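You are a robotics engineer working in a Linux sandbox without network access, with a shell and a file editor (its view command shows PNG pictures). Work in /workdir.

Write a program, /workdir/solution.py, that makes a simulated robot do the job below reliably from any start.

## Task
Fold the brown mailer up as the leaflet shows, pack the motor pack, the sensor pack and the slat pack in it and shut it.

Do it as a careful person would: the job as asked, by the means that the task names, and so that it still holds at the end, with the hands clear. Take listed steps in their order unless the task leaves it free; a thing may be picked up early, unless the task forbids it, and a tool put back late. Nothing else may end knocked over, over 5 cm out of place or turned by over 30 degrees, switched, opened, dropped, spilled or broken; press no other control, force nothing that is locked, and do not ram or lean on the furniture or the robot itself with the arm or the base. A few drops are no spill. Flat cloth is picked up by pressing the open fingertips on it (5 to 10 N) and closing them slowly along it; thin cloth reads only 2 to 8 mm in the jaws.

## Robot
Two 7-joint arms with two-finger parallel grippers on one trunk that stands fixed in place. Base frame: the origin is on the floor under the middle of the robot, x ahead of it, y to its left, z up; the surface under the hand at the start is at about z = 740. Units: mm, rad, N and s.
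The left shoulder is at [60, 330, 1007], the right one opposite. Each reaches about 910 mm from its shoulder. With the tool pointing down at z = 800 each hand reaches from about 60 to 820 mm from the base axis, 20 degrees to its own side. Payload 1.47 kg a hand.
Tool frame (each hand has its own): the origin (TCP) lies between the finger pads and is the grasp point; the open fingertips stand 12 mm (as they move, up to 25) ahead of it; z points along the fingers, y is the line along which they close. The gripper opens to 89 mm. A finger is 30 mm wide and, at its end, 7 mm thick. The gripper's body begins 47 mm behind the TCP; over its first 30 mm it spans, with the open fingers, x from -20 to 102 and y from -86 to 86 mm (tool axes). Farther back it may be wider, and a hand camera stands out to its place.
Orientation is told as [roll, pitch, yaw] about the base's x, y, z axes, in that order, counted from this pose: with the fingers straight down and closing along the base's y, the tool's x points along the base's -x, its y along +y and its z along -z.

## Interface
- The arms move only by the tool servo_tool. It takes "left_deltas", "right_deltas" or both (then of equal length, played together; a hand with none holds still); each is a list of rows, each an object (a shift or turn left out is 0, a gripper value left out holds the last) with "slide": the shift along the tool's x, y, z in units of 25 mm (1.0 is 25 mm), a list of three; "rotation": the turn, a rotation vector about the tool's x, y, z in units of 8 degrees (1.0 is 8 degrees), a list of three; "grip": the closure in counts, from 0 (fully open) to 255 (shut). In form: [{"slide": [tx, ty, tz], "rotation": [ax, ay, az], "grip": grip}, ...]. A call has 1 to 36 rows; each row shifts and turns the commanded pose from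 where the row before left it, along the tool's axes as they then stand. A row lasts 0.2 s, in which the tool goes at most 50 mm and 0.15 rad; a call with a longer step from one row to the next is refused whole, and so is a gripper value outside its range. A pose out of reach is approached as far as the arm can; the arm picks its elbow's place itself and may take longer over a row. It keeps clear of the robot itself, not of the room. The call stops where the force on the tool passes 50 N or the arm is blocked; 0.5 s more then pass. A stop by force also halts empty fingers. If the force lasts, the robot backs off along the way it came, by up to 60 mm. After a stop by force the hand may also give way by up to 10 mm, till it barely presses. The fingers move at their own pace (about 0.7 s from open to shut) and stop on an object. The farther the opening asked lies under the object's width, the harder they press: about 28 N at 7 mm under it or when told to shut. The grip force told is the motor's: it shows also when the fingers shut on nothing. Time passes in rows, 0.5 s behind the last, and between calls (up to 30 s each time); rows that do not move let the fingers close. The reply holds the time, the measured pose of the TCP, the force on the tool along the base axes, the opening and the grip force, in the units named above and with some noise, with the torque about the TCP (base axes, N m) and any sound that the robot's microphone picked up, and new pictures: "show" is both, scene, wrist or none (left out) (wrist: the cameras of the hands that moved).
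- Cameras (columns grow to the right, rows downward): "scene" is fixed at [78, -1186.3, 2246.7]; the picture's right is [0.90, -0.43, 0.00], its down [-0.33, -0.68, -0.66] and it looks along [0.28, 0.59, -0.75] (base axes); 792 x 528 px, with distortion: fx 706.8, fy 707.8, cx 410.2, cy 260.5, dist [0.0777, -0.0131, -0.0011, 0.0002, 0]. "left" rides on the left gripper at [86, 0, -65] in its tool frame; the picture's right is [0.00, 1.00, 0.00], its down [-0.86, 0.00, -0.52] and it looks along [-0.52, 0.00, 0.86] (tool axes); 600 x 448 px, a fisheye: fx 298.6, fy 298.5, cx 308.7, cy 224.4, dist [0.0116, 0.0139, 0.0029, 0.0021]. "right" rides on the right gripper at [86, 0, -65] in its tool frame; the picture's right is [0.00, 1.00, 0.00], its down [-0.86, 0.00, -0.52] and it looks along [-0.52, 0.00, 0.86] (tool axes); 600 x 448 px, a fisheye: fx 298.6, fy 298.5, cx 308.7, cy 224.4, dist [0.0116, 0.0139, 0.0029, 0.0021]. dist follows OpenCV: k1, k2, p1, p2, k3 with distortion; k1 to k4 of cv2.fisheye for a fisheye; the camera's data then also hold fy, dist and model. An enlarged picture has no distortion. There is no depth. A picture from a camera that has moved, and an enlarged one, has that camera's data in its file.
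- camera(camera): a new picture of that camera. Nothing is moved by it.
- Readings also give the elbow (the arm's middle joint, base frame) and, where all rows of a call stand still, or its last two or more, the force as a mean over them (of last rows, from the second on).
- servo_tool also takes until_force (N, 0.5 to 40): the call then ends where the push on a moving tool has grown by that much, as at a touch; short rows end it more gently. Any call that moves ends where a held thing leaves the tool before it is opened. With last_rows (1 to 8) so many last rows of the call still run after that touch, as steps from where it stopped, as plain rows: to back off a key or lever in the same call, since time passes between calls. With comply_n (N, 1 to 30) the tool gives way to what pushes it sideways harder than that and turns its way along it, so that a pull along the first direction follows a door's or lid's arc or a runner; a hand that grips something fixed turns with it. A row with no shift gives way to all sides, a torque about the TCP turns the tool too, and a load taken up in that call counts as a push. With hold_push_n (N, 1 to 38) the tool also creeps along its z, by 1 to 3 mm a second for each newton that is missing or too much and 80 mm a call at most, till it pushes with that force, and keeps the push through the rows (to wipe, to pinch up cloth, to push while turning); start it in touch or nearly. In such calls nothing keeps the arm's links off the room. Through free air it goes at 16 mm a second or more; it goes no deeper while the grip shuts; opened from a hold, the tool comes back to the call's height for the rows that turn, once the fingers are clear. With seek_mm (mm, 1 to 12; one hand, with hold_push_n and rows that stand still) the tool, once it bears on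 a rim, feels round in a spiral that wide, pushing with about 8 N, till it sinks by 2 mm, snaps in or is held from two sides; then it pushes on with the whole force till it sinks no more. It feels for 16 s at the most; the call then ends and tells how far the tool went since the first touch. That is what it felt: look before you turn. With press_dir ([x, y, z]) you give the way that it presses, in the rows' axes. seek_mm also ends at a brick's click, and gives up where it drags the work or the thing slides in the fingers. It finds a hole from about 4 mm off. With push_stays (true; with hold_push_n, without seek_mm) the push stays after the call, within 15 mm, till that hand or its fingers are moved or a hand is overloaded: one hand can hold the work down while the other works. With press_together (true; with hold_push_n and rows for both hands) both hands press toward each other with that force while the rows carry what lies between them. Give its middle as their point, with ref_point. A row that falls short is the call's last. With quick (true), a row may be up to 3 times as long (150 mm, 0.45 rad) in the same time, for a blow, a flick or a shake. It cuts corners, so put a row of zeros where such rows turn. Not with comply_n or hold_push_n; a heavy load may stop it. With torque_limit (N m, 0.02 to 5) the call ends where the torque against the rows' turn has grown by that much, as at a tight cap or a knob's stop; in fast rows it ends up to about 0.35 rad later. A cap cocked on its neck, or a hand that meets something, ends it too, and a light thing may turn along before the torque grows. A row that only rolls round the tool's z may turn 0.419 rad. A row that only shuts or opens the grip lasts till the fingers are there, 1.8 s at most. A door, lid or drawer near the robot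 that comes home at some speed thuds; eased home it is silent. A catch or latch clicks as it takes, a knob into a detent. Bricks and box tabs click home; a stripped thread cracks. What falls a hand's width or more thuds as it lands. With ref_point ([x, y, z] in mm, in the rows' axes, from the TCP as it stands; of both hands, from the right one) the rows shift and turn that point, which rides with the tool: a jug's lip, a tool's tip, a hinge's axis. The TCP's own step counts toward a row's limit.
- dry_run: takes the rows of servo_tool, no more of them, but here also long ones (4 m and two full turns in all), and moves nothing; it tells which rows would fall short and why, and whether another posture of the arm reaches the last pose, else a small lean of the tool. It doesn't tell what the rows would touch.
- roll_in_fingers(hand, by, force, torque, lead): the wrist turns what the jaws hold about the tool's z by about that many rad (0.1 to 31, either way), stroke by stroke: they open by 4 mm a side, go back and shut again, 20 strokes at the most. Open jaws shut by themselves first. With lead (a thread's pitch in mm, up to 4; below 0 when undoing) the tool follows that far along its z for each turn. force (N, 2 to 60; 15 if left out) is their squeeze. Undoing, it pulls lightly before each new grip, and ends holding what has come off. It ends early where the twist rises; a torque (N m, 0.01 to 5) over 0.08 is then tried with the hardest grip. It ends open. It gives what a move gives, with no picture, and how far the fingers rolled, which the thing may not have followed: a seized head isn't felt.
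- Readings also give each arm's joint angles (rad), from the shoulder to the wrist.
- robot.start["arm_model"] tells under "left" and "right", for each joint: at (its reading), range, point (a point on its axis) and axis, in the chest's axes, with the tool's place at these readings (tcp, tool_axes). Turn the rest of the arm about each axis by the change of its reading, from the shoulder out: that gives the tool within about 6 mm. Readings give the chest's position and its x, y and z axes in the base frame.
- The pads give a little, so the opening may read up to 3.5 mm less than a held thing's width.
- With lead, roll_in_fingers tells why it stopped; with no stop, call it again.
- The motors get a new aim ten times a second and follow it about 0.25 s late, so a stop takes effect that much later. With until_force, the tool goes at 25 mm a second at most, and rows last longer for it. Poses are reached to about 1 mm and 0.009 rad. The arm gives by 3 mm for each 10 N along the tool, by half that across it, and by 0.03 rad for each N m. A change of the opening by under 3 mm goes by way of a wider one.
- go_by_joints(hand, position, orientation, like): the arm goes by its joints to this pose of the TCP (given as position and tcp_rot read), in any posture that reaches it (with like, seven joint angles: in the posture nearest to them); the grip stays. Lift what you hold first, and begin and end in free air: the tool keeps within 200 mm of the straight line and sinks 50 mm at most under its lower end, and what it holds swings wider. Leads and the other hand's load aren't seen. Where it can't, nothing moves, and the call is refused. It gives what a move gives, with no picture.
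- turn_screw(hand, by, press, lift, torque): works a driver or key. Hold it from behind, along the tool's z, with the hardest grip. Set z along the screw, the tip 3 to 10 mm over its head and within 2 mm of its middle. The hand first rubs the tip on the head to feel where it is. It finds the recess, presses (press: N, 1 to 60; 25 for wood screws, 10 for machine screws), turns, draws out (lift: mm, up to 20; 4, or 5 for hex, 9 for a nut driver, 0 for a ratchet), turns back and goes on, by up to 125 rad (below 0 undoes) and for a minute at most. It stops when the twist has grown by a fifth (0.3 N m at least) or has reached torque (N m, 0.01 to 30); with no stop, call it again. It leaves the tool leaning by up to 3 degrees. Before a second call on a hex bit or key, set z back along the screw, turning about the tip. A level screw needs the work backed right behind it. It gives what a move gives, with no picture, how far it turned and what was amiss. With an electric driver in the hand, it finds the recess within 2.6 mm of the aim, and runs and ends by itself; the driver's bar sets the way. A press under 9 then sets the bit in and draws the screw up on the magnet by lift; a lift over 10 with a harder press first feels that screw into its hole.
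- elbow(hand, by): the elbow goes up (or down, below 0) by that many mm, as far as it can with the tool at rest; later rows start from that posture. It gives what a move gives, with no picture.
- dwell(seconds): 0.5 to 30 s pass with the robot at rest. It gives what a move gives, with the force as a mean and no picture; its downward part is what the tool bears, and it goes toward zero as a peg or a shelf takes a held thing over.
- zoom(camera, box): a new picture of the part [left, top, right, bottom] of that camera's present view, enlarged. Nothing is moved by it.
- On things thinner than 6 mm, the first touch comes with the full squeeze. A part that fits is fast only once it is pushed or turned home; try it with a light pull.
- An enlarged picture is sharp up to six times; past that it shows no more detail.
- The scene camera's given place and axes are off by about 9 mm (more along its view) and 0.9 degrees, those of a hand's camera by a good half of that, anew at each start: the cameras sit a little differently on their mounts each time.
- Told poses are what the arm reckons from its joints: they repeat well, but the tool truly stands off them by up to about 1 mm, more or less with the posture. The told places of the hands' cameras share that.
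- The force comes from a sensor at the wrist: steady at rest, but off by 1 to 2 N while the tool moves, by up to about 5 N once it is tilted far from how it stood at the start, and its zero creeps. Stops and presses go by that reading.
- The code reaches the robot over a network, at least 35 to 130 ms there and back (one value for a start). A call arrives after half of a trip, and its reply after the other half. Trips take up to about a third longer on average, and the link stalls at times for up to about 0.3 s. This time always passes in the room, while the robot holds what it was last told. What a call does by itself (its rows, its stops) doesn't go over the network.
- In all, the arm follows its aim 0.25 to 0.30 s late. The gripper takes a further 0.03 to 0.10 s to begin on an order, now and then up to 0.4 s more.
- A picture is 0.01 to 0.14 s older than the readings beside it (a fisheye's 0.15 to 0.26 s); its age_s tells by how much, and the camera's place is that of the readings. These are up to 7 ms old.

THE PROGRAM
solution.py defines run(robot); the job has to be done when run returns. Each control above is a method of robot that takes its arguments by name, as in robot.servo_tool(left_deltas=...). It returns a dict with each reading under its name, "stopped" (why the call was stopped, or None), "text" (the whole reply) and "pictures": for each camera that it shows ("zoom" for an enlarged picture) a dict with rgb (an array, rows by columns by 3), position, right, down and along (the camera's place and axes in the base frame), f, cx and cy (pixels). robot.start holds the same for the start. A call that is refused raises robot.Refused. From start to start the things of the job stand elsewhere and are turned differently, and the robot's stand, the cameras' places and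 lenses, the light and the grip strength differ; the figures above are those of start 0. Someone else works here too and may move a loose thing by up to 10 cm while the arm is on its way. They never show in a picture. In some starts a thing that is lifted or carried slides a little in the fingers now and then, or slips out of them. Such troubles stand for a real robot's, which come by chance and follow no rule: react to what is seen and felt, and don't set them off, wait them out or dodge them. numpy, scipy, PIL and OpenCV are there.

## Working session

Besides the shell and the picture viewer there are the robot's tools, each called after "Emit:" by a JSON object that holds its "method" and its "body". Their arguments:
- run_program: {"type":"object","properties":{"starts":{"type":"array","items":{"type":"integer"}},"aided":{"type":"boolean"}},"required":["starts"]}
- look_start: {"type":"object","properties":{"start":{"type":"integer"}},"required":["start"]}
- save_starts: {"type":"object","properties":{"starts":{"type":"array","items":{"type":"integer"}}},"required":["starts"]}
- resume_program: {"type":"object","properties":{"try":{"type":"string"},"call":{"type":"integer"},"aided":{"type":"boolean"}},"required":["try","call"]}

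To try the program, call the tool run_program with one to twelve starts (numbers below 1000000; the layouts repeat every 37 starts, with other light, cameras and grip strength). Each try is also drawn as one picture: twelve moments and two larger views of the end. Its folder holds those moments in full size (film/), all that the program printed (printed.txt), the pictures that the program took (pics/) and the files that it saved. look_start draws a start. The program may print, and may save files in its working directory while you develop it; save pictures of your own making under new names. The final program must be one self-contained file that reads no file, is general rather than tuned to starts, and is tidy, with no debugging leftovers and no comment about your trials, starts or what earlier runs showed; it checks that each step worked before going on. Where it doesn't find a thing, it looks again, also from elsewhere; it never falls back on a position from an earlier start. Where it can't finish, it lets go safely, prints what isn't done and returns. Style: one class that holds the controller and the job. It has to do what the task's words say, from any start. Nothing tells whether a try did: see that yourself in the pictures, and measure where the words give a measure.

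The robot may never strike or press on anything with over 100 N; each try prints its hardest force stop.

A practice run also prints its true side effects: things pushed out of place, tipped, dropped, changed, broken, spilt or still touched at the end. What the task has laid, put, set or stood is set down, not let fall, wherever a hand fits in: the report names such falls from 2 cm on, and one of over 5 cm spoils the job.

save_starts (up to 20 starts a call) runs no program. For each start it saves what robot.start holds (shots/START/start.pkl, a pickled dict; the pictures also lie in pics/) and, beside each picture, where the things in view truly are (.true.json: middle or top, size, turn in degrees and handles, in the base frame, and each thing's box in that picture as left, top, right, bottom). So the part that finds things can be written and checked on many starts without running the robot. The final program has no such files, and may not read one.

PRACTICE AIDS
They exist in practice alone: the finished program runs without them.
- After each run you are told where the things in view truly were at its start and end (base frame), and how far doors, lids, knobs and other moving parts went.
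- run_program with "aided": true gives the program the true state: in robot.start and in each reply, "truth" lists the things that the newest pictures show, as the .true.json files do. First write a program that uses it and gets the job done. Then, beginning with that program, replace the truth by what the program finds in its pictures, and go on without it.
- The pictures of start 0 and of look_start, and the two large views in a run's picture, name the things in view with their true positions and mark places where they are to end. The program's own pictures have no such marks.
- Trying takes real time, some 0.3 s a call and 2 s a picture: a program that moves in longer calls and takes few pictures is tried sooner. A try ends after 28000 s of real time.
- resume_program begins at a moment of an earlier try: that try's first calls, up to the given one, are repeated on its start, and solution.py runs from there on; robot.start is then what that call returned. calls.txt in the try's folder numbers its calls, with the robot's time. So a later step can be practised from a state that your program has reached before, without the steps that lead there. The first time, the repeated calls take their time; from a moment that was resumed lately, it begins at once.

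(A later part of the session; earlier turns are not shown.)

```bash
cd /workdir; sed -n 420,760p dev/main.py
```

```text
        for reach, step, turns in ((reach + 45, 3.0, range(0, 180, 15)), (56, 1.0, range(-12, 13, 2))):
            found = []
            for angle in turns:
                image, grid = self.from_above(view, best[1:] + angle * Z, reach, step, PACKS[name][0][2])
                taken = np.any([np.all(grid - self.room > corner, axis=2) for corner in TAKEN], axis=0)
                match = np.where(taken, -1, pack_match(image, step, name))
                found.append((match.max(), *grid.reshape(-1, 2)[np.argmax(match)], best[3] + angle))
            best = vec(*max(found))
        return best

    def find_corner(self, view):
        """The near right corner of the blue table, or None."""
        image, grid = self.from_above(view, vec(350, 330, 0), 330, 2.0, 0.0)
        hue, saturation, value = cv2.split(cv2.cvtColor(cv2.blur(image, (3, 3)), cv2.COLOR_RGB2HSV))
        _, labels, stats, _ = cv2.connectedComponentsWithStats(np.uint8((abs(hue - 196) < 13) & (saturation > 0.4) & (value > 45)))
        areas = np.r_[0, stats[1:, cv2.CC_STAT_AREA]]
        if areas.max() < 2000:
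            return None
        blue = labels == np.argmax(areas)
        fronts, sides = [np.where(blue, grid[..., k], np.inf).min(axis=1 - k) for k in (0, 1)]
        return vec(*[np.percentile(line[np.isfinite(line)], 15) for line in (fronts, sides)])

    def upright(self, hand, spot, height, camera):
        """The open hand pointing down, as near to this spot and camera heading as the arm allows."""
        shoulder = self.shoulder[hand][:2]
        outward = np.asarray(spot[:2]) - shoulder
        spot = shoulder + unit(outward) * np.clip(np.linalg.norm(outward), 300, 770 - 0.55 * height)
        camera = heading(outward) + np.clip(wrap(camera - heading(outward)), -150, 150)
        return Pose(vec(*spot, TABLE + height), self.attitude(0, 0, camera), OPEN)

    def lookout(self, hand, camera=0.0, height=315.0):
        """The pose from which this hand overlooks the mailer from its own side."""
        side = 1 if hand == "left" else -1
        middle = np.vstack(mailer_outlines(self.station, self.folds)).mean(axis=0)
        return self.upright(hand, middle + (30, 220 * side, 0), height, camera * side)

    def look(self, poses):
        """Views from these poses, to which the hands go up first and then across."""
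        self.together({hand: [self.above(self.aim[hand], max(self.aim[hand].p[2] - TABLE, 190)), pose]
                       for hand, pose in poses.items()})
        self.wait(0.5)
        return [self.view(hand) for hand in poses]

    def survey(self, expected=None, hands=("left", "right")):
        """Looks at the mailer with the free hands and takes over its station and fold angles."""
        folds = {**self.folds, **(expected or {})}
        views = self.look({hand: self.lookout(hand) for hand in hands})
        self.station, self.folds, mismatch = self.find_mailer(views, self.station, folds, range(-30, 31, 10))
        return views, mismatch

    # ---- poses in the mailer's frame ----

    @staticmethod
    def attitude(lean_x, lean_y, camera):
        """Tool axes for a wrist that leans towards x and y, with the camera at this heading."""
        return turn(vec(-lean_y, lean_x, 0)) @ turn(Z * (camera + 180)) @ TOOL_DOWN

    @staticmethod
    def bulge(R, normal):
        """How far the middle of the shut fingertips stands off a plane that they touch."""
        n = R.T @ normal
        return max(HALF_FINGER * abs(n[0]) + 6 * abs(n[1]), 8 * abs(n[0]) + 13.5 * abs(n[1]) - 9 * abs(n[2]))

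    def at(self, tip, R, opening=0.0, side=1):
        """The pose with the middle of the fingertips at `tip`; side -1 mirrors it to the left."""
        mirror = np.diag([side, 1.0, 1.0])
        frame = turn(Z * self.yaw)
        R = frame @ mirror @ R @ np.diag([1.0, side, 1.0])
        return Pose(self.origin + frame @ mirror @ tip - tip_ahead(opening) * R[:, 2], R, opening)

    def sweep(self, hinge, flat, inward, keys, side=1, step=7.0):
        """Poses in which the shut fingers push a flap round its crease.

        A key is (fold angle, radius, lean to x, lean to y, camera heading).
        """
        poses = []
        for angle, radius, *attitude in blend(keys, step):
            R = self.attitude(*attitude)
            along = cos(angle) * flat + sin(angle) * inward
            normal = sin(angle) * flat - cos(angle) * inward
            poses.append(self.at(hinge + radius * along + (self.bulge(R, normal) + HALF_CARD) * normal, R, side=side))
        return poses

    def edge_sweep(self, hinge, flat, length, face, keys, side=1):
        """Poses in which a narrow side of the shut fingers pushes a flap up by its far edge.

        A key is (fold angle, lean to x, lean to y, camera heading); `face` is 1 for the camera's side.
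        """
        poses = []
        for angle, *attitude in blend(keys, 5.0):
            R = self.attitude(*attitude)
            edge = hinge + length * (cos(angle) * flat + sin(angle) * Z)
            poses.append(self.at(edge + 17 * R[:, 2] - face * (HALF_FINGER + HALF_CARD) * R[:, 0], R, side=side))
        return poses

    def scoop(self, hinge_y, length, last):
        """Poses in which the left hand takes the overhanging front edge up on its slanted fingers."""
        hinge = vec(25 if hinge_y < 0 else -25, hinge_y, HALF_CARD)
        return (self.edge_sweep(hinge, -Y, length, 1, [(-500 / length, *SCOOP), (50, *SCOOP)])
                + self.sweep(hinge, -Y, Z, [(50, length - 17, *SCOOP)] + last)[1:])

    def hold(self, hand, pose, approach=80 * Z, newtons=24.0):
        self.fly(hand, self.shifted(pose, approach), self.shifted(pose, 12 * Z))
        self.move(hand, self.shifted(pose, 3 * Z))
        self.press(hand, newtons, [self.aim[hand]] * 5)

    def rise(self, hand, height):
        self.fly(hand, self.above(self.aim[hand], height))

    def bench(self, depth, y, limits, yaw):
        """A station this far behind the table's edge, as near to y as the limits from its left end allow."""
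        return vec(self.room[0] + depth, np.clip(y, *(self.room[1] + vec(*limits))), yaw)

    # ---- the job ----

    def look_round(self):
        """Finds the blank, the cameras' true mounts and the near left corner of the grey table."""
        views = [self.view(hand, self.reply["pictures"][hand]) for hand in HANDS.values()]
        self.station = self.find_mailer(views, vec(560, -200, 0), {}, range(0, 360, 15))[0]
        views = []
        for camera, height in ((170, 260), (90, 190), (0, 315)):
            views += self.look({hand: self.lookout(hand, camera, height) for hand in HANDS.values()})
        self.station = self.find_mailer(views, self.station, {}, range(-30, 31, 15))[0]
        self.station = self.fit(views, self.station, {}, calibrate=True)[0]
        self.survey()
        view, = self.look({"left": self.upright("left", (400, 200), 315, 0)})
        self.room = self.find_corner(view) + (160, 0)

    def find_packs(self, names):
        """The stations of these packs, seen by the left hand."""
        found = {name: vec(0, 0, 0, 0) for name in names}
        for spot, camera in (((110, -200), 0), ((100, -150), 90), ((100, -330), -90), ((250, -400), 0)):
            view, = self.look({"left": self.upright("left", self.room + spot, 290, camera)})
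            for name in names:
                found[name] = max(found[name], self.find_pack(view, name, self.room + (100, -200), 380), key=lambda f: f[0])
            if min(match for match, *_ in found.values()) > 0.09:
                break
        return {name: place[1:] for name, place in found.items()}

    def pack_grip(self, name, station, lengthwise):
        """The pose of the left hand with its open jaws round a pack."""
        width, length, height = PACKS[name][0]
        outward = station[:2] - self.shoulder["left"][:2]
        ahead = heading(outward) + (0 if np.linalg.norm(outward) < 560 else -75)
        camera = ahead + wrap(station[2] + (0 if lengthwise else 90) - ahead, 180)
        R = turn(Z * camera) @ self.attitude(PACK_LEAN, 0, 0)
        opening = min((length if lengthwise else width) + 14, OPEN)
        return Pose(vec(*station[:2], TABLE + 11) - tip_ahead(opening - 14) * R[:, 2], R, opening)

    def finger_room(self, name, stations, lengthwise):
        """How far the open fingers stay from the other packs when they take this one."""
        grip = self.pack_grip(name, stations[name], lengthwise)
        fingers = np.array([(x, side * (grip.opening / 2 + y), 24) for side in (-1, 1)
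                            for x, y in ((-16, 0), (-16, 6), (-8, 13), (0, 13), (8, 13), (16, 6), (16, 0))])
        room = 10.0
        for other in stations.keys() - {name}:
            local = (grip.p + fingers @ grip.R.T - (*stations[other][:2], 0)) @ turn(Z * stations[other][2])
            room = min(room, (abs(local[:, :2]) - vec(*PACKS[other][0][:2]) / 2).max(axis=1).min())
        return room

    def pick(self, name, station, lengthwise=False):
        """Takes a pack after a close look at it; tells whether it is in the hand."""
        for _ in range(3):
            grip = self.pack_grip(name, station, lengthwise)
            self.fly("left", self.above(grip, 120)._replace(opening=OPEN))
            self.wait(0.5)
            match, *seen = self.find_pack(self.view("left"), name, station, 130)
            moved, station = np.hypot(*(seen - station)[:2]), vec(*seen)
            if match < 0.04:
                return False
            if moved < 25:
                break
        grip = self.pack_grip(name, station, lengthwise)
        self.fly("left", self.shifted(grip, 60 * Z), self.shifted(grip, 24 * Z))
        if not self.touch("left", -24 * Z, 6.0):
            size = PACKS[name][0][lengthwise]
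            if abs(self.grip("left", size - 9) - size + 1.5) < 4:
                return True
            self.grip("left", grip.opening)
        self.rise("left", 120)
        return False

    def set_down(self, name, pose, height, gap, via=()):
        """Carries the held pack at this height to a pose and lets go; tells whether it was held till then."""
        held, start = self.measured("left").opening, self.aim["left"]
        *via, pose = [stop._replace(opening=start.opening) for stop in (*via, pose)]
        self.fly("left", *[self.above(stop, height) for stop in (start, *via, pose)])
        if self.measured("left").opening < held - 4:
            return False
        self.fly("left", self.shifted(pose, 25 * Z))
        self.touch("left", -32 * Z, 3.0)
        self.grip("left", held + 2 * gap)
        self.rise("left", 130)
        return True

    def park_packs(self):
        """Clears the packs off the part of the table on which the mailer is folded."""
        for _ in range(8):
            stations = self.find_packs(PACKS)
            waiting = [name for name in PACKS if stations[name][1] < self.room[1] + PARKING[name][1] - 45]
            if not waiting:
                return
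            options = [(self.finger_room(name, stations, lengthwise) - 5 * lengthwise - 100 * (name == "motor pack"),
                        name, lengthwise) for name in waiting for lengthwise in (False, True)]
            _, name, lengthwise = max(options)
            if self.pick(name, stations[name], lengthwise):
                self.set_down(name, self.pack_grip(name, vec(*(self.room + PARKING[name]), 90), lengthwise), 75, 7)
        raise RuntimeError("the packs could not be moved out of the way")

    def pack_in(self, name, x):
        for _ in range(4):
            place = self.at(vec(x, 2, 14), self.attitude(0, -PACK_LEAN, -90), PACKS[name][0][0])
            via = [self.shifted(place, vec(240 - x, -20, 0)), self.shifted(place, -12 * Y)]
            if self.pick(name, self.find_packs([name])[name]) and self.set_down(name, place, 118, 3, via):
                return
        raise RuntimeError(f"the {name} could not be put in")

    def push_aside(self, name, side):
        """Pushes a pack in the box towards a side wall, leaving room for the lid's wing."""
        width, _, height = PACKS[name][0]
        start, end = [self.at(vec(x, 2, height - 4), self.attitude(0, -PACK_LEAN, -90), side=side)
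                      for x in (10 - width / 2, 60 - width)]
        self.fly("left", self.above(start, 110), start)
        self.move("left", end, speed=30.0)
        self.move("left", self.shifted(end, -6 * side * X))
        self.rise("left", 130)
        self.note("left")

    def nook_pose(self, hand, nook, station, gap):
        """The shut fingertips on the table in an inside corner of the blank, its pivot at the station."""
        frame = turn(Z * station[2])
        corner = vec(station[0], station[1], TABLE) + frame @ (vec(*nook[0], 0) - PIVOT)
        outward = (corner - self.shoulder[hand])[:2]
        lean = np.clip((np.linalg.norm(outward) - 670) / 4.5, 0, 25)
        R = turn(Z * heading(outward)) @ self.attitude(-lean, 0, 90)
        normals = np.c_[nook[1:], (0, 0)] @ frame.T
        standoff = gap + abs(normals @ R[:, :2]) @ (HALF_FINGER, 5)
        tip = corner + np.r_[np.linalg.solve(normals[:, :2], standoff), self.bulge(R, Z)]
        return Pose(tip - tip_ahead(0) * R[:, 2], R, 0.0)

    def within_bounds(self, poses):
        """Whether these poses are in reach, on the free part of the table and clear of each other's arms."""
        arms = []
        for hand, pose in poses.items():
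            outward, spot = (pose.p - self.shoulder[hand])[:2], pose.p[:2] - self.room
            if not 280 < np.linalg.norm(outward) < 785 or np.any(spot < (5, BASKET + 35)) or np.all(spot + 15 > TAKEN[0]):
                return False
            arms.append(np.linspace(pose.p[:2] - 0.6 * outward, pose.p[:2], 12))
        return len(arms) == 1 or np.linalg.norm(arms[0][:, None] - arms[1], axis=2).min() > 150

    def course(self, nooks, stations):
        """The pivot's way through the stations, as far as the hands can go in these corners."""
        course = [self.station + turn(Z * self.yaw) @ PIVOT]
        for station in stations:
            count = int(np.linalg.norm((station - course[-1]) * (1, 1, 3)) / 8) + 1
            course += list(np.linspace(course[-1], station, count + 1)[1:])
        return list(takewhile(lambda station: self.within_bounds(
            {hand: self.nook_pose(hand, nook, station, 2.5) for hand, nook in nooks.items()}), course))

    def steer(self, nooks, course):
        """Slides the blank along the course with the fingertips that stand on the table in these corners."""
        starts = {hand: self.nook_pose(hand, nook, course[0], 10.0) for hand, nook in nooks.items()}
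        self.together({hand: [self.above(pose, 150), self.shifted(pose, 6 * Z)] for hand, pose in starts.items()})
        paths = {}
        for hand, nook in nooks.items():
            self.touch(hand, -10 * Z)
            lift = (self.aim[hand].p[2] - 2 - starts[hand].p[2]) * Z
            stops = ([(course[0], gap) for gap in (10, 10, 8, 6, 4)] + [(station, 2.5) for station in course]
                     + [(course[-1], 2.5), (course[-1], 7.0)])
            paths[hand] = [self.shifted(self.nook_pose(hand, nook, *stop), lift) for stop in stops]
            paths[hand].append(self.above(paths[hand][-1], 150))
        self.together(paths)
        self.station = course[-1] - turn(Z * course[-1][2]) @ PIVOT

    def lay_blank(self):
        """Lays the blank with its lid away from the robot and its front wall over the table's edge."""
        goal = self.bench(120, -125, (-520, -405), -90)
        for _ in range(8):
            pivot = self.station + turn(Z * self.yaw) @ PIVOT
            goal[2] = self.yaw + wrap(goal[2] - self.yaw)
            if np.all(abs(pivot - goal) < (9, 15, 5)):
                return
            spin = [vec(*(self.room + (188, -505 + 35 * max(0, -cos(yaw)) ** 2)), yaw)
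                    for yaw in np.linspace(self.yaw, goal[2], int(abs(goal[2] - self.yaw) / 20) * 2)]
            cages = [{"left": NOOKS[a], "right": NOOKS[b]} for a, b in CAGES]
            cages.sort(key=lambda cage: turn(Z * self.yaw)[1, :2] @ np.subtract(cage["right"][0], cage["left"][0]))
            nooks, course = max([(cage, self.course(cage, spin + [goal])) for cage in cages], key=lambda plan: len(plan[1]))
            if len(course) < 3:
                shoves = [({hand: nook}, [pivot + turn(Z * self.yaw) @ unit(PIVOT - (*nook[0], 0)) * 40])
                          for hand in HANDS.values() for nook in NOOKS]
                plans = [(nooks, self.course(nooks, way)) for nooks, way in shoves]
                nooks, course = min([plan for plan in plans if len(plan[1]) > 2],
                                    key=lambda plan: np.linalg.norm(plan[1][-1] - goal))
            self.steer(nooks, course)
            self.survey()
        raise RuntimeError("the blank does not come to lie at the table's edge")

    def break_back_crease(self):
        self.hold("right", self.at(vec(40, 96, 11), self.attitude(22, 24, 95)))
        path = self.scoop(54, 168.5, [(103, 142, *SCOOP)])
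        start = self.shifted(path[0], -25 * Y)
        self.fly("left", self.above(start, 150), start)
        self.move("left", *path)
        self.move("left", *path[:10:-1], self.shifted(path[11], vec(0, -50, 20)), speed=150.0)
        self.fly("left", self.at(vec(-200, -60, 190), self.attitude(-30, 0, 30)))
        R = self.attitude(22, 0, 90)
        self.rise("right", 150)
        self.fly("right", self.at(vec(40, -15, 150), R))
        self.move("right", self.at(vec(40, -15, 90), R), self.at(vec(40, -30, 15), R), speed=60.0)
        self.rise("right", 110)

    def back_wall_path(self):
        hinge = vec(0, 54, HALF_CARD)
        up = self.edge_sweep(hinge, Y, 221, -1, [(28, 15, -12, 88), (60, 15, 0, 90), (88, 15, 6, 91)])
        keys = [(92, 204, 15, 14, 92), (103, 185, 15, 24, 93), (116, 145, 15, 25, 93), (128, 100, 15, 15, 92),
                (136, 80, 15, 8, 91), (144, 76, 15, 5, 91)]
        return up, self.sweep(hinge, Y, Z, keys)

    def raise_back_wall(self):
        self.hold("left", self.at(vec(-147, -5, 8), self.attitude(-38, 0, 90)))
        up, over = self.back_wall_path()
        self.fly("right", self.at(vec(100, 20, 260), self.attitude(15, 0, 90)), self.above(up[0], 250), up[0])
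        self.move("right", *up, *over, speed=150.0)
        self.wait(24)
        self.move("right", *over[::-1], self.shifted(over[0], vec(0, 20, 50)), speed=200.0)
        self.rise("left", 110)

    def front_wall_path(self):
        return self.scoop(-54, 60.5, [(90, 40, *SCOOP), (144, 46, -15, -34, 85.5)])

    def raise_front_wall(self):
        self.fly("right", self.at(vec(200, 70, 260), self.attitude(25, 0, 90)))
        self.hold("right", self.at(vec(82, 14, 8), self.attitude(36, -5, 90)), vec(70, 0, 60))
        path = self.front_wall_path()
        start = self.shifted(path[0], -25 * Y)
        self.fly("left", self.at(vec(-165, -140, 110), self.attitude(*SCOOP)), self.above(start, 80), start)
        self.move("left", *path, speed=60.0)
        self.wait(24)
        self.move("left", *path[:13:-2], self.shifted(path[14], vec(0, -20, 50)))
        self.fly("left", self.at(vec(-330, -20, 200), self.attitude(0, 0, 90)))
        self.fly("right", self.shifted(self.aim["right"], vec(20, 0, 30)), self.shifted(self.aim["right"], vec(90, 0, 90)))
```

```bash
cd /workdir; sed -n 760,1040p dev/main.py; cat dev/aid.py
```

```text
        self.fly("right", self.shifted(self.aim["right"], vec(20, 0, 30)), self.shifted(self.aim["right"], vec(90, 0, 90)))

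    def front_grip(self, side, opening=0.0):
        return self.at(vec(50, -54, 27), self.attitude(15, 0, 0), opening, side)

    def take_front_wall(self, hand, side):
        start = self.shifted(self.front_grip(side, 45.0), -6 * Y)
        self.fly(hand, self.above(start, 120), start)
        self.move(hand, self.front_grip(side, 12.0), speed=10.0)
        self.grip(hand, 0.0)

    def let_go(self, hand):
        self.grip(hand, 36.0)
        self.fly(hand, self.shifted(self.above(self.aim[hand], 130), -20 * Y))

    def slide(self, hand, stations):
        """Slides the mailer that this hand holds through the stations (x, y, yaw)."""
        frame, held, path = turn(Z * self.yaw), self.aim[hand], []
        spot, R = frame.T @ (held.p - self.origin), frame.T @ held.R
        for station in stations:
            for self.station in np.linspace(self.station, station, int(abs(station[2] - self.yaw) / 7) + 2)[1:]:
                frame = turn(Z * self.yaw)
                path.append(held._replace(p=self.origin + frame @ spot, R=frame @ R))
        self.move(hand, *path, speed=90.0)

    def hand_on(self, side):
        return "left" if side * sin(self.yaw) > 0 else "right"

    def front_ear_path(self, side):
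        keys = [(-25, 36, 8, 0, 0), (90, 36, 8, 0, -20), (158, 40, 0, 0, -20)]
        return self.sweep(vec(85, -57, 22), X, Y, keys, side, step=10.0)

    def back_ear_path(self, side):
        keys = [(-25, 38, 40, 5, 0), (30, 38, 40, 0, 0), (90, 36, 38, -10, -15), (120, 36, 25, -18, -45),
                (158, 40, 8, -20, -75)]
        return self.sweep(vec(85, 57, 26), X, -Y, keys, side, step=10.0)

    def fold_ears(self, side):
        hand = self.hand_on(side)
        path = self.back_ear_path(side)
        self.fly(hand, self.at(vec(200, -20, 120), self.attitude(30, 0, 0), side=side),
                 self.shifted(path[0], vec(60 * side, 0, 40)), path[0])
        self.move(hand, *path)
        self.wait(4)
        self.move(hand, *path[:9:-1], self.shifted(path[10], vec(45 * side, -10, 50)))
        path = self.front_ear_path(side)
        self.fly(hand, self.shifted(path[0], vec(40 * side, 0, 55)), self.shifted(path[0], 50 * Z), path[0])
        self.move(hand, *path)
        self.wait(4)
        self.move(hand, *path[:8:-1], self.shifted(path[9], vec(10 * side, 0, 60)))

    def nudge_back_wall(self, side):
        hand = self.hand_on(side)
        path = self.sweep(vec(112, 54, HALF_CARD), Y, Z, [(55, 125, 40, 0, 0), (96, 125, 40, 0, 0)], side)
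        out = vec(70 * side, 0, 20)
        self.fly(hand, self.at(vec(200, 0, 140), self.attitude(30, 0, 0), side=side), self.shifted(path[0], out), path[0])
        self.move(hand, *path)
        self.move(hand, *path[:1:-1], self.shifted(path[2], out), speed=50.0)

    def ears_grip(self, side, y, z, opening):
        return self.at(vec(85, y, z), self.attitude(0, -8, -90), opening, side)

    def take_ears(self, side):
        """Pinches both ears of one side and pulls them down, which sets front and back wall upright."""
        hand = self.hand_on(side)
        self.fly(hand, self.at(vec(200, 0, 140), self.attitude(20, 0, -30), side=side),
                 self.ears_grip(side, -5, 100, 44.0), self.ears_grip(side, 5, 32, 44.0))
        self.grip(hand, 0.0)
        self.move(hand, self.ears_grip(side, 0, 9, 0.0), speed=15.0)
        self.move(hand, self.ears_grip(side, 1, 22, 0.0), speed=15.0)

    def rolled(self, pose, pivot, angle):
        """The pose turned about a line along the mailer's y through its point (pivot, 0, 0)."""
        frame = turn(Z * self.yaw)
        centre, R = self.origin + frame @ (pivot * X), turn(frame @ Y * angle)
        return pose._replace(p=centre + R @ (pose.p - centre), R=R @ pose.R)

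    def side_wall_path(self, side):
        up = self.edge_sweep(vec(88.3, -4, HALF_CARD), X, 127, 1, [(14, 25, 0, 180), (45, 38, 0, 180)], side)
        up += self.sweep(vec(88.3, -4, HALF_CARD), X, Z, [(52, 108, 38, 0, 180), (90, 83, 38, -8, 180)], side)
        keys = [(0, 22, 38, -8, 180), (50, 26, 38, -8, 180), (108, 36, 36, -8, 180)]
        return up, self.sweep(vec(88.3, -4, 62.4), Z, -X, keys, side, step=12.0)

    def raise_side_wall(self, side):
        hand, holder = self.hand_on(side), self.hand_on(-side)
        level = self.aim[holder]
        up, over = self.side_wall_path(side)
        start = self.shifted(up[0], 22 * side * X)
        self.fly(hand, self.at(vec(200, -20, 125), self.attitude(10, 0, -90), side=side), self.above(start, 150))
        self.move(holder, self.rolled(level, -215 * side, -5 * side), speed=30.0)
        self.fly(hand, start)
        self.move(hand, up[0], speed=50.0)
        self.move(holder, level, speed=30.0)
        self.move(hand, *up, speed=80.0)
        self.move(hand, *over, speed=30.0)
        self.wait(8)
        self.move(hand, *over[::-1], *up[:7:-1], self.shifted(up[8], vec(30 * side, 0, 10)))
        self.rise(hand, 190)

    def jaws(self, outer, lean, opening, side):
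        """Jaws across a side wall, with the tip of the outer pad at this x and z."""
        tip = vec(outer[0], -2, outer[1]) + opening / 2 * vec(-cos(lean), 0, sin(lean))
        return self.at(tip, turn(Y * lean) @ self.attitude(0, -6, -90), opening, side)

    def roll_path(self, side):
        up = [self.jaws(outer, 45, 86.0, side) for outer in [(190, 90), (140, 38), (126, 35), (110, 47), (90, 53)]]
        over = []
        for fold, height in [(60, 53), (85, 47), (105, 40), (125, 33), (140, 28), (152, 24)]:
            inner = (vec(88.3, 62.4) + 6.7 * vec(-sin(min(fold, 90)), cos(min(fold, 90)))
                     + 45 * vec(-sin(fold), cos(fold)) + HALF_CARD * vec(cos(fold), sin(fold)))
            span = (inner - (90, height)) * (-1, 1)
            over.append(self.jaws((90, height), heading(span), np.linalg.norm(span), side))
        return up, over + [self.jaws((91, 25), -3, 23.0, side)]

    def roll_side(self, side):
        hand = self.hand_on(side)
        up, over = self.roll_path(side)
        self.fly(hand, self.above(up[0], 190), up[0])
        self.move(hand, *up, speed=60.0)
        self.pinch(side)

    def pinch(self, side):
        hand = self.hand_on(side)
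        up, over = self.roll_path(side)
        for pose in over:
            self.send({hand: [row._replace(opening=pose.opening) for row in self.steps(hand, [pose], 60.0)]})
        rocking = [(81, -3), (81, -3), (82, -1), (83, 1), (84, 3), (85, 5), (85, 7), (85, 9), (85, 9), (85, 4), (85, 0)]
        self.move(hand, *[self.jaws((x, 24.5), lean, 0.0, side) for x, lean in rocking])
        self.grip(hand, 36.0)

    def side_grip(self, side, opening=0.0):
        return self.at(vec(85, -12, 34), self.attitude(0, -25, -90), opening, side)

    def take_side_wall(self, side):
        hand, start = self.hand_on(side), self.side_grip(side, 36.0)
        self.fly(hand, self.shifted(start, vec(0, -45, 96)), start)
        self.move(hand, self.side_grip(side, 16.0))
        self.grip(hand, 0.0)

    def seat_side_wall(self, side):
        hand = self.hand_on(side)
        top = self.at(vec(85, -8, 64), self.attitude(0, -8, -90), side=side)
        self.fly(hand, self.shifted(top, 30 * Z)._replace(opening=36.0))
        self.fly(hand, self.shifted(top, 30 * Z), self.shifted(top, 8 * Z))
        self.touch(hand, -26 * Z, 25.0)
        self.rise(hand, 150)

    def stand_by(self, side):
        self.fly(self.hand_on(side), self.at(vec(200, -60, 170), self.attitude(10, 0, -60), side=side))

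    def wing_path(self, side):
        keys = [(-30, 36, 25, 20, 0), (30, 36, 25, 14, 0), (90, 36, 25, -12, -15), (130, 36, 22, -22, -50),
                (166, 38, 14, -27, -76)]
        return self.sweep(vec(77.2, 54, 98), X, -Y, keys, side, step=10.0)

    def fold_wing(self, side):
        hand, path = self.hand_on(side), self.wing_path(side)
        self.take_side_wall(-side)
        self.fly(hand, self.shifted(path[0], vec(70 * side, 0, 30)), path[0])
        self.move(hand, *path[:8])
        self.move(hand, *path[8:])
        self.wait(6)
        self.move(hand, *path[:11:-1], self.shifted(path[12], vec(50 * side, -10, 30)))
        self.stand_by(side)
        self.let_go(self.hand_on(-side))
        self.stand_by(-side)

    @staticmethod
    def flap_point(lid, flap, radius):
        """A point on the outside of the tuck flap at these fold angles of lid and flap."""
        both = lid + flap
        return (vec(0, 54, 62.6) + 104.2 * vec(0, -sin(lid), cos(lid))
                + radius * vec(0, -sin(both), cos(both)) + HALF_CARD * vec(0, cos(both), sin(both)))

    def crease_flap(self):
        R = self.attitude(0, 0, -90)
        path = [self.at(vec(0, y, z), R) for y, z in
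                [(55, 228), (55, 219), (42, 216), (28, 211), (24, 202), (14, 196), (2, 185), (-6, 172), (-9, 158)]]
        self.fly("left", self.shifted(path[0], vec(120, 0, 25)), self.shifted(path[0], 25 * Z), path[0])
        self.move("left", *path[1:4], speed=30.0)
        self.move("left", *path[4:5], speed=30.0)
        self.move("left", *path[5:], speed=40.0)
        self.rise("left", 260)

    def crease_lid(self):
        R = self.attitude(0, 0, -90)
        path = [self.at(self.flap_point(lid, 90 - lid, 3) - depth * Z, R)
                for lid, depth in blend([(0, 11), (22, 11), (40, 8), (54, 7)], 5.0)]
        self.fly("left", self.above(path[0], 260), self.shifted(path[0], 25 * Z))
        self.move("left", path[0], speed=30.0)
        self.move("left", *path[1:5], speed=30.0)
        self.move("left", *path[5:], speed=40.0)
        self.rise("left", 230)

    def tuck_path(self):
        R = self.attitude(0, -12, -90)
        keys = [(85, 30), (102, 31), (125, 35), (156, 40), (181, 66)]
        return [self.at(self.flap_point(lid, both - lid, 40) + HALF_FINGER * R[:, 0], R) for both, lid in blend(keys, 5.0)]

    def back_up(self):
        stop = self.at(vec(0, 68, 44), self.attitude(0, 36, 90), 70.0)
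        self.fly("right", self.shifted(stop, vec(-200, 40, 90)), self.shifted(stop, vec(0, 40, 30)), self.shifted(stop, 15 * Y))
        self.move("right", self.shifted(stop, -4 * Y), speed=30.0)
        self.station = self.station - 4 * turn(Z * self.yaw) @ Y

    def tuck_in(self):
        path = self.tuck_path()
        self.fly("left", self.shifted(path[0], 50 * Z))
        self.move("left", *path[:9], speed=50.0)
        self.move("left", *path[9:16], speed=50.0)
        self.move("left", *path[16:], speed=50.0)
        self.move("left", self.shifted(path[-1], -20 * Y), self.shifted(path[-1], vec(0, -25, 100)), speed=60.0)

    def press_lid(self):
        R = self.attitude(0, 0, -90)
        self.fly("left", self.at(vec(0, -30, 165), R), self.at(vec(0, -30, 120), R))
        self.move("left", self.at(vec(0, -31, 105), R), self.at(vec(0, -39, 80), R), self.at(vec(0, -40, 72), R), speed=40.0)
        self.touch("left", -12 * Z, 8.0)
        self.wait(25)
        self.rise("left", 200)

    def turn_round(self):
        """Takes the mailer by its front wall and turns its lid towards the robot."""
        self.fly("left", self.at(vec(-380, -20, 280), self.attitude(0, 0, 90), OPEN))
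        self.fly("right", self.at(vec(200, -80, 130), self.attitude(10, 0, 150)))
        self.take_front_wall("right", -1)
        middle, yaw = self.room + (np.clip(530 - self.room[0], 125, 173), -505), self.yaw - 180 + wrap(-90 - self.yaw)
        depth = np.clip(480 - self.room[0], 80, 100)
        self.slide("right", [vec(*middle, self.yaw), vec(*middle, yaw), self.bench(depth, -60, (-432, -405), yaw)])

    def plan(self):
        def side_wall(side):
            hand = [self.hand_on(side)]
            self.raise_side_wall(side)
            self.survey({("outer wall", side): 89, ("wall top", side): 58, ("inner wall", side): 2}, hand)
            self.roll_side(side)
            self.survey({("outer wall", side): 90, ("wall top", side): 80, ("inner wall", side): 100}, hand)
            self.seat_side_wall(side)
            self.folds.update({("wall top", side): 91, ("inner wall", side): 89})

        def ears(side):
            self.fold_ears(side)
            self.survey({("front ear", side): 89, ("back ear", side): 89}, [self.hand_on(side)])

        def to_packing():
            self.fly("left", self.upright("left", self.room + (40, 100), 280, 0))
            self.slide("right", [self.bench(75, 40, (-400, -245), self.yaw + wrap(90 - self.yaw))])
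            self.let_go("right")

        def wing(side):
            self.fold_wing(side)
            self.survey({("wing", side): 95})

        left, right = ["left"], ["right"]
        return [
            ("look", self.look_round),
            ("park", lambda: (self.park_packs(), self.survey())),
            ("lay", self.lay_blank),
            ("break", lambda: (self.break_back_crease(), self.survey({"back wall": 37, "lid": 1}))),
            ("back", lambda: (self.raise_back_wall(), self.survey({"back wall": 81}))),
            ("front", lambda: (self.raise_front_wall(), self.survey({"front wall": 81}))),
            ("turn", lambda: (self.turn_round(), self.survey({"front wall": 90}, left))),
            ("ears1", lambda: ears(1)),
            ("clamp", lambda: (self.nudge_back_wall(1), self.take_ears(1), self.resync("left"), self.let_go("right"), self.stand_by(-1), self.survey({"back wall": 90}, right))),
            ("ears2", lambda: ears(-1)),
            ("side1", lambda: side_wall(-1)),
            ("swap", lambda: (self.take_side_wall(-1), self.let_go("left"), self.stand_by(1), self.survey({}, left))),
            ("side2", lambda: side_wall(1)),
            ("slide", lambda: (self.stand_by(1), to_packing(), self.stand_by(-1), self.survey())),
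            ("motor", lambda: (self.pack_in("motor pack", 25), self.push_aside("motor pack", 1))),
            ("sensor", lambda: (self.pack_in("sensor pack", -25), self.push_aside("sensor pack", -1), self.stand_by(1), self.survey())),
            ("slat", lambda: (self.pack_in("slat pack", -6), self.stand_by(1), self.survey())),
            ("wing1", lambda: wing(1)),
            ("wing2", lambda: wing(-1)),
            ("flap", lambda: (self.back_up(), self.crease_flap(), self.survey({"flap": 46}, left))),
            ("lid", lambda: (self.crease_lid(), self.survey({"lid": 26}, left))),
            ("tuck", lambda: (self.tuck_in(), self.survey({"lid": 64, "flap": 106}, left))),
            ("press", lambda: (self.press_lid(), self.fly("right", self.shifted(self.aim["right"], vec(0, 30, 30))), self.survey({"lid": 91, "flap": 88}))),
        ]


import builtins, pickle, sys, traceback
np.set_printoptions(precision=1,suppress=True,linewidth=200)
def log(*a):
    with open('log.txt','a') as f: builtins.print(*a,file=f)
SHORT={'front wall':'fw','back wall':'bw','lid':'l','flap':'tf'}
for _s,_n in((1,'r'),(-1,'l')):
    SHORT.update({(k,_s):_n+v for k,v in{'front ear':'fe','back ear':'be','wing':'lw','outer wall':'ow','wall top':'wt','inner wall':'iw'}.items()})
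class Tap:
    def __init__(s,r): s.r=r; s.start=r.start; s.Refused=r.Refused; s.T={}; s.n=0; s.eat(r.start)
    def eat(s,rep):
        s.clock=rep.get('clock',s.__dict__.get('clock',0))
        for t in rep.get('truth',[]) if rep.get('pictures') else []: s.T[t['name'].replace('brown mailer ','')]=dict(t,at=s.clock)
    def __getattr__(s,k):
        def f(**a):
            s.n+=1; rep=getattr(s.r,k)(**a); s.eat(rep)
            for l in rep['text'].split('\n'):
                if 'heard' in l: log('   ',s.clock,l[:100])
            return rep
        return f
class Aid(MailerJob):
    loud=14; fix=True; nsur=0; quiet=False
    def __init__(s,r): super().__init__(Tap(r)); s.seen={}
    def send(s,paths,**o):
        t=super().send(paths,**o)
        f=sys._getframe(1)
        while f.f_code.co_name in('move','fly','press','rise','together','touch','look'): f=f.f_back
        for h,p in paths.items():
            m=s.measured(h); F=turn(Z*s.yaw).T; q=s.reply[h+'_joint angles']
            extra=[l for l in s.reply['text'].split('\n') if not l.startswith(('clock','left_','right_','chest','stops so far','heard')) and 'joints allow' not in l]
            extra=[l[:110] for l in extra if not ('until_force' in o and 'limit' not in l)]
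            e=F@(m.p-p[-1].p)
            odd=abs(q[6])>2.97 or s.reply[h+'_elbow'][2]<1030 or extra or (not o and (np.linalg.norm(s.force(h))>s.loud or np.linalg.norm(e)>s.loud+2))
            if odd: log(' ',f.f_code.co_name,h[0],s.reply['clock'],'e',e.round().astype(int),'F',(F@s.force(h)).round().astype(int),'q',vec(*q[4:]),'elb%.0f'%s.reply[h+'_elbow'][2],extra or '')
        return t
    def angles(s): return {''.join(w[0] for w in n.split()):t['now'] for n,t in s.robot.T.items() if 'now' in t}
    def changes(s):
        A=s.angles(); c={n:a for n,a in sorted(A.items()) if abs(a-s.seen.get(n,0))>2.5}; s.seen.update(c)
        return ' '.join('%s=%.0f'%i for i in c.items())
    def true_station(s):
        m=s.robot.T['brown mailer']; T={n:t for n,t in s.robot.T.items() if t['at']>m['at']-3}
        L={'front wall':(0,-54),'back wall':(0,54),'left outer wall':(-88.3,0),'right outer wall':(88.3,0)}
        a=[(0,0)]+[L[n] for n in L if n in T]; b=[m['centre'][:2]]+[T[n]['pivot'][:2] for n in L if n in T]
        a=np.array(a)@[1,1j]; b=np.array(b)@[1,1j]
        r=np.sum((b-b.mean())*np.conj(a-a.mean()))+3000*np.exp(1j*np.radians(m['yaw'])); r/=abs(r); o=b.mean()-r*a.mean()
        return vec(o.real,o.imag,np.degrees(np.angle(r)))
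    def note(s,cam='scene'):
        s.robot.camera(camera=cam)
        if s.robot.T: log('  .',sys._getframe(1).f_code.co_name,s.reply['clock'],s.true_station().round(),s.robot.T['brown mailer']['tilt'],s.changes())
    def view(s,hand,picture=None):
        v=super().view(hand,picture); v.picture['reply']={k:x for k,x in s.reply.items() if k not in('pictures','truth','text')}
        return v
    def keep(s,kind,views,**d):
        s.nsur+=1
        V=[(v.hand,dict(v.picture,rgb=cv2.imencode('.png',v.picture['rgb'])[1])) for v in views]
        pickle.dump(dict(d,views=V,mount=s.mount,room=s.room,T=s.robot.T,step=s.step,true=s.true_station() if s.robot.T else None,angles=s.angles()),open('v%02d_%s_%s.pkl'%(s.nsur,kind,s.step),'wb'))
    def find_mailer(s,views,guess,folds,turns):
        r=super().find_mailer(views,guess,folds,turns); s.keep('m',views,guess=guess,folds=folds); s.found=r
        return r
    def survey(s,*a,**k):
        r=super().survey(*a,**k)
        if not s.robot.T: log('%s #%d %.0f'%(s.step,s.robot.n,s.reply['clock']),s.station.round(),'m%.2f'%s.found[2]); return r
        t=s.true_station(); e=s.station-t; e[2]=wrap(e[2]); A=s.angles()
        bad=' '.join('%s:%.0f/%.0f'%(SHORT[n],a,A.get(SHORT[n],0)) for n,a in s.folds.items() if abs(a-A.get(SHORT[n],0))>(4 if n in('back wall','front wall','lid') else 15))
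        log('%s #%d %.0f'%(s.step,s.robot.n,s.reply['clock']),t.round().astype(int),'tilt%d'%s.robot.T['brown mailer']['tilt']*(s.robot.T['brown mailer']['tilt']>1),'e',e,'m%.2f'%s.found[2],s.changes(),'| '+bad if bad else '')
        if s.fix and np.linalg.norm(e*(1,1,2))>5: log('   FIXED'); s.station=s.station-e
        return r
    def find_pack(s,view,name,middle,reach):
        r=super().find_pack(view,name,middle,reach); t=s.robot.T.get(name)
        if t:
            e=np.r_[r[1:3]-t['centre'][:2],wrap(r[3]-t['yaw'],180)]
            if r[0]<.09 or abs(e).max()>3: log('  pack',name,reach,'%.3f'%r[0],e,t['centre'],t['tilt']); s.keep('p',[view],name=name,middle=middle,reach=reach)
        return r
    def pick(s,*a):
        r=super().pick(*a)
        if not r: log('  pick failed',a)
        return r
    def set_down(s,*a):
        r=super().set_down(*a)
        if not r: log('  lost',a[0],s.reply['clock'])
        return r
    def go(s,first=None,last=None):
        P=s.plan(); N=[n for n,_ in P]
        for s.step,f in P[N.index(first) if first else 0:N.index(last)+1 if last else None]:
            try: f()
            except Exception as x:
                log('FAIL',s.step,s.reply['clock'],repr(x)[:200],[t.name+':%d'%t.lineno for t in traceback.extract_tb(x.__traceback__)][2:]); s.note(); return
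            pickle.dump(dict(n=s.robot.n,clock=s.reply['clock'],**{k:getattr(s,k) for k in('mount','room','station','folds')}),open('state_%s.pkl'%s.step,'wb'))
            if s.step=='look': log('mount',s.mount['left'],s.mount['right'],'room',s.room)
            if s.step in('slat','press') and s.robot.T:
                t=s.true_station(); log('  packs',*[(((vec(*s.robot.T[n]['centre'])-vec(*t[:2],740))@turn(Z*t[2])).round(),round(wrap(s.robot.T[n]['yaw']-t[2],180))) for n in PACKS])
            if s.found[2]>.3: log('GIVE UP'); return
```

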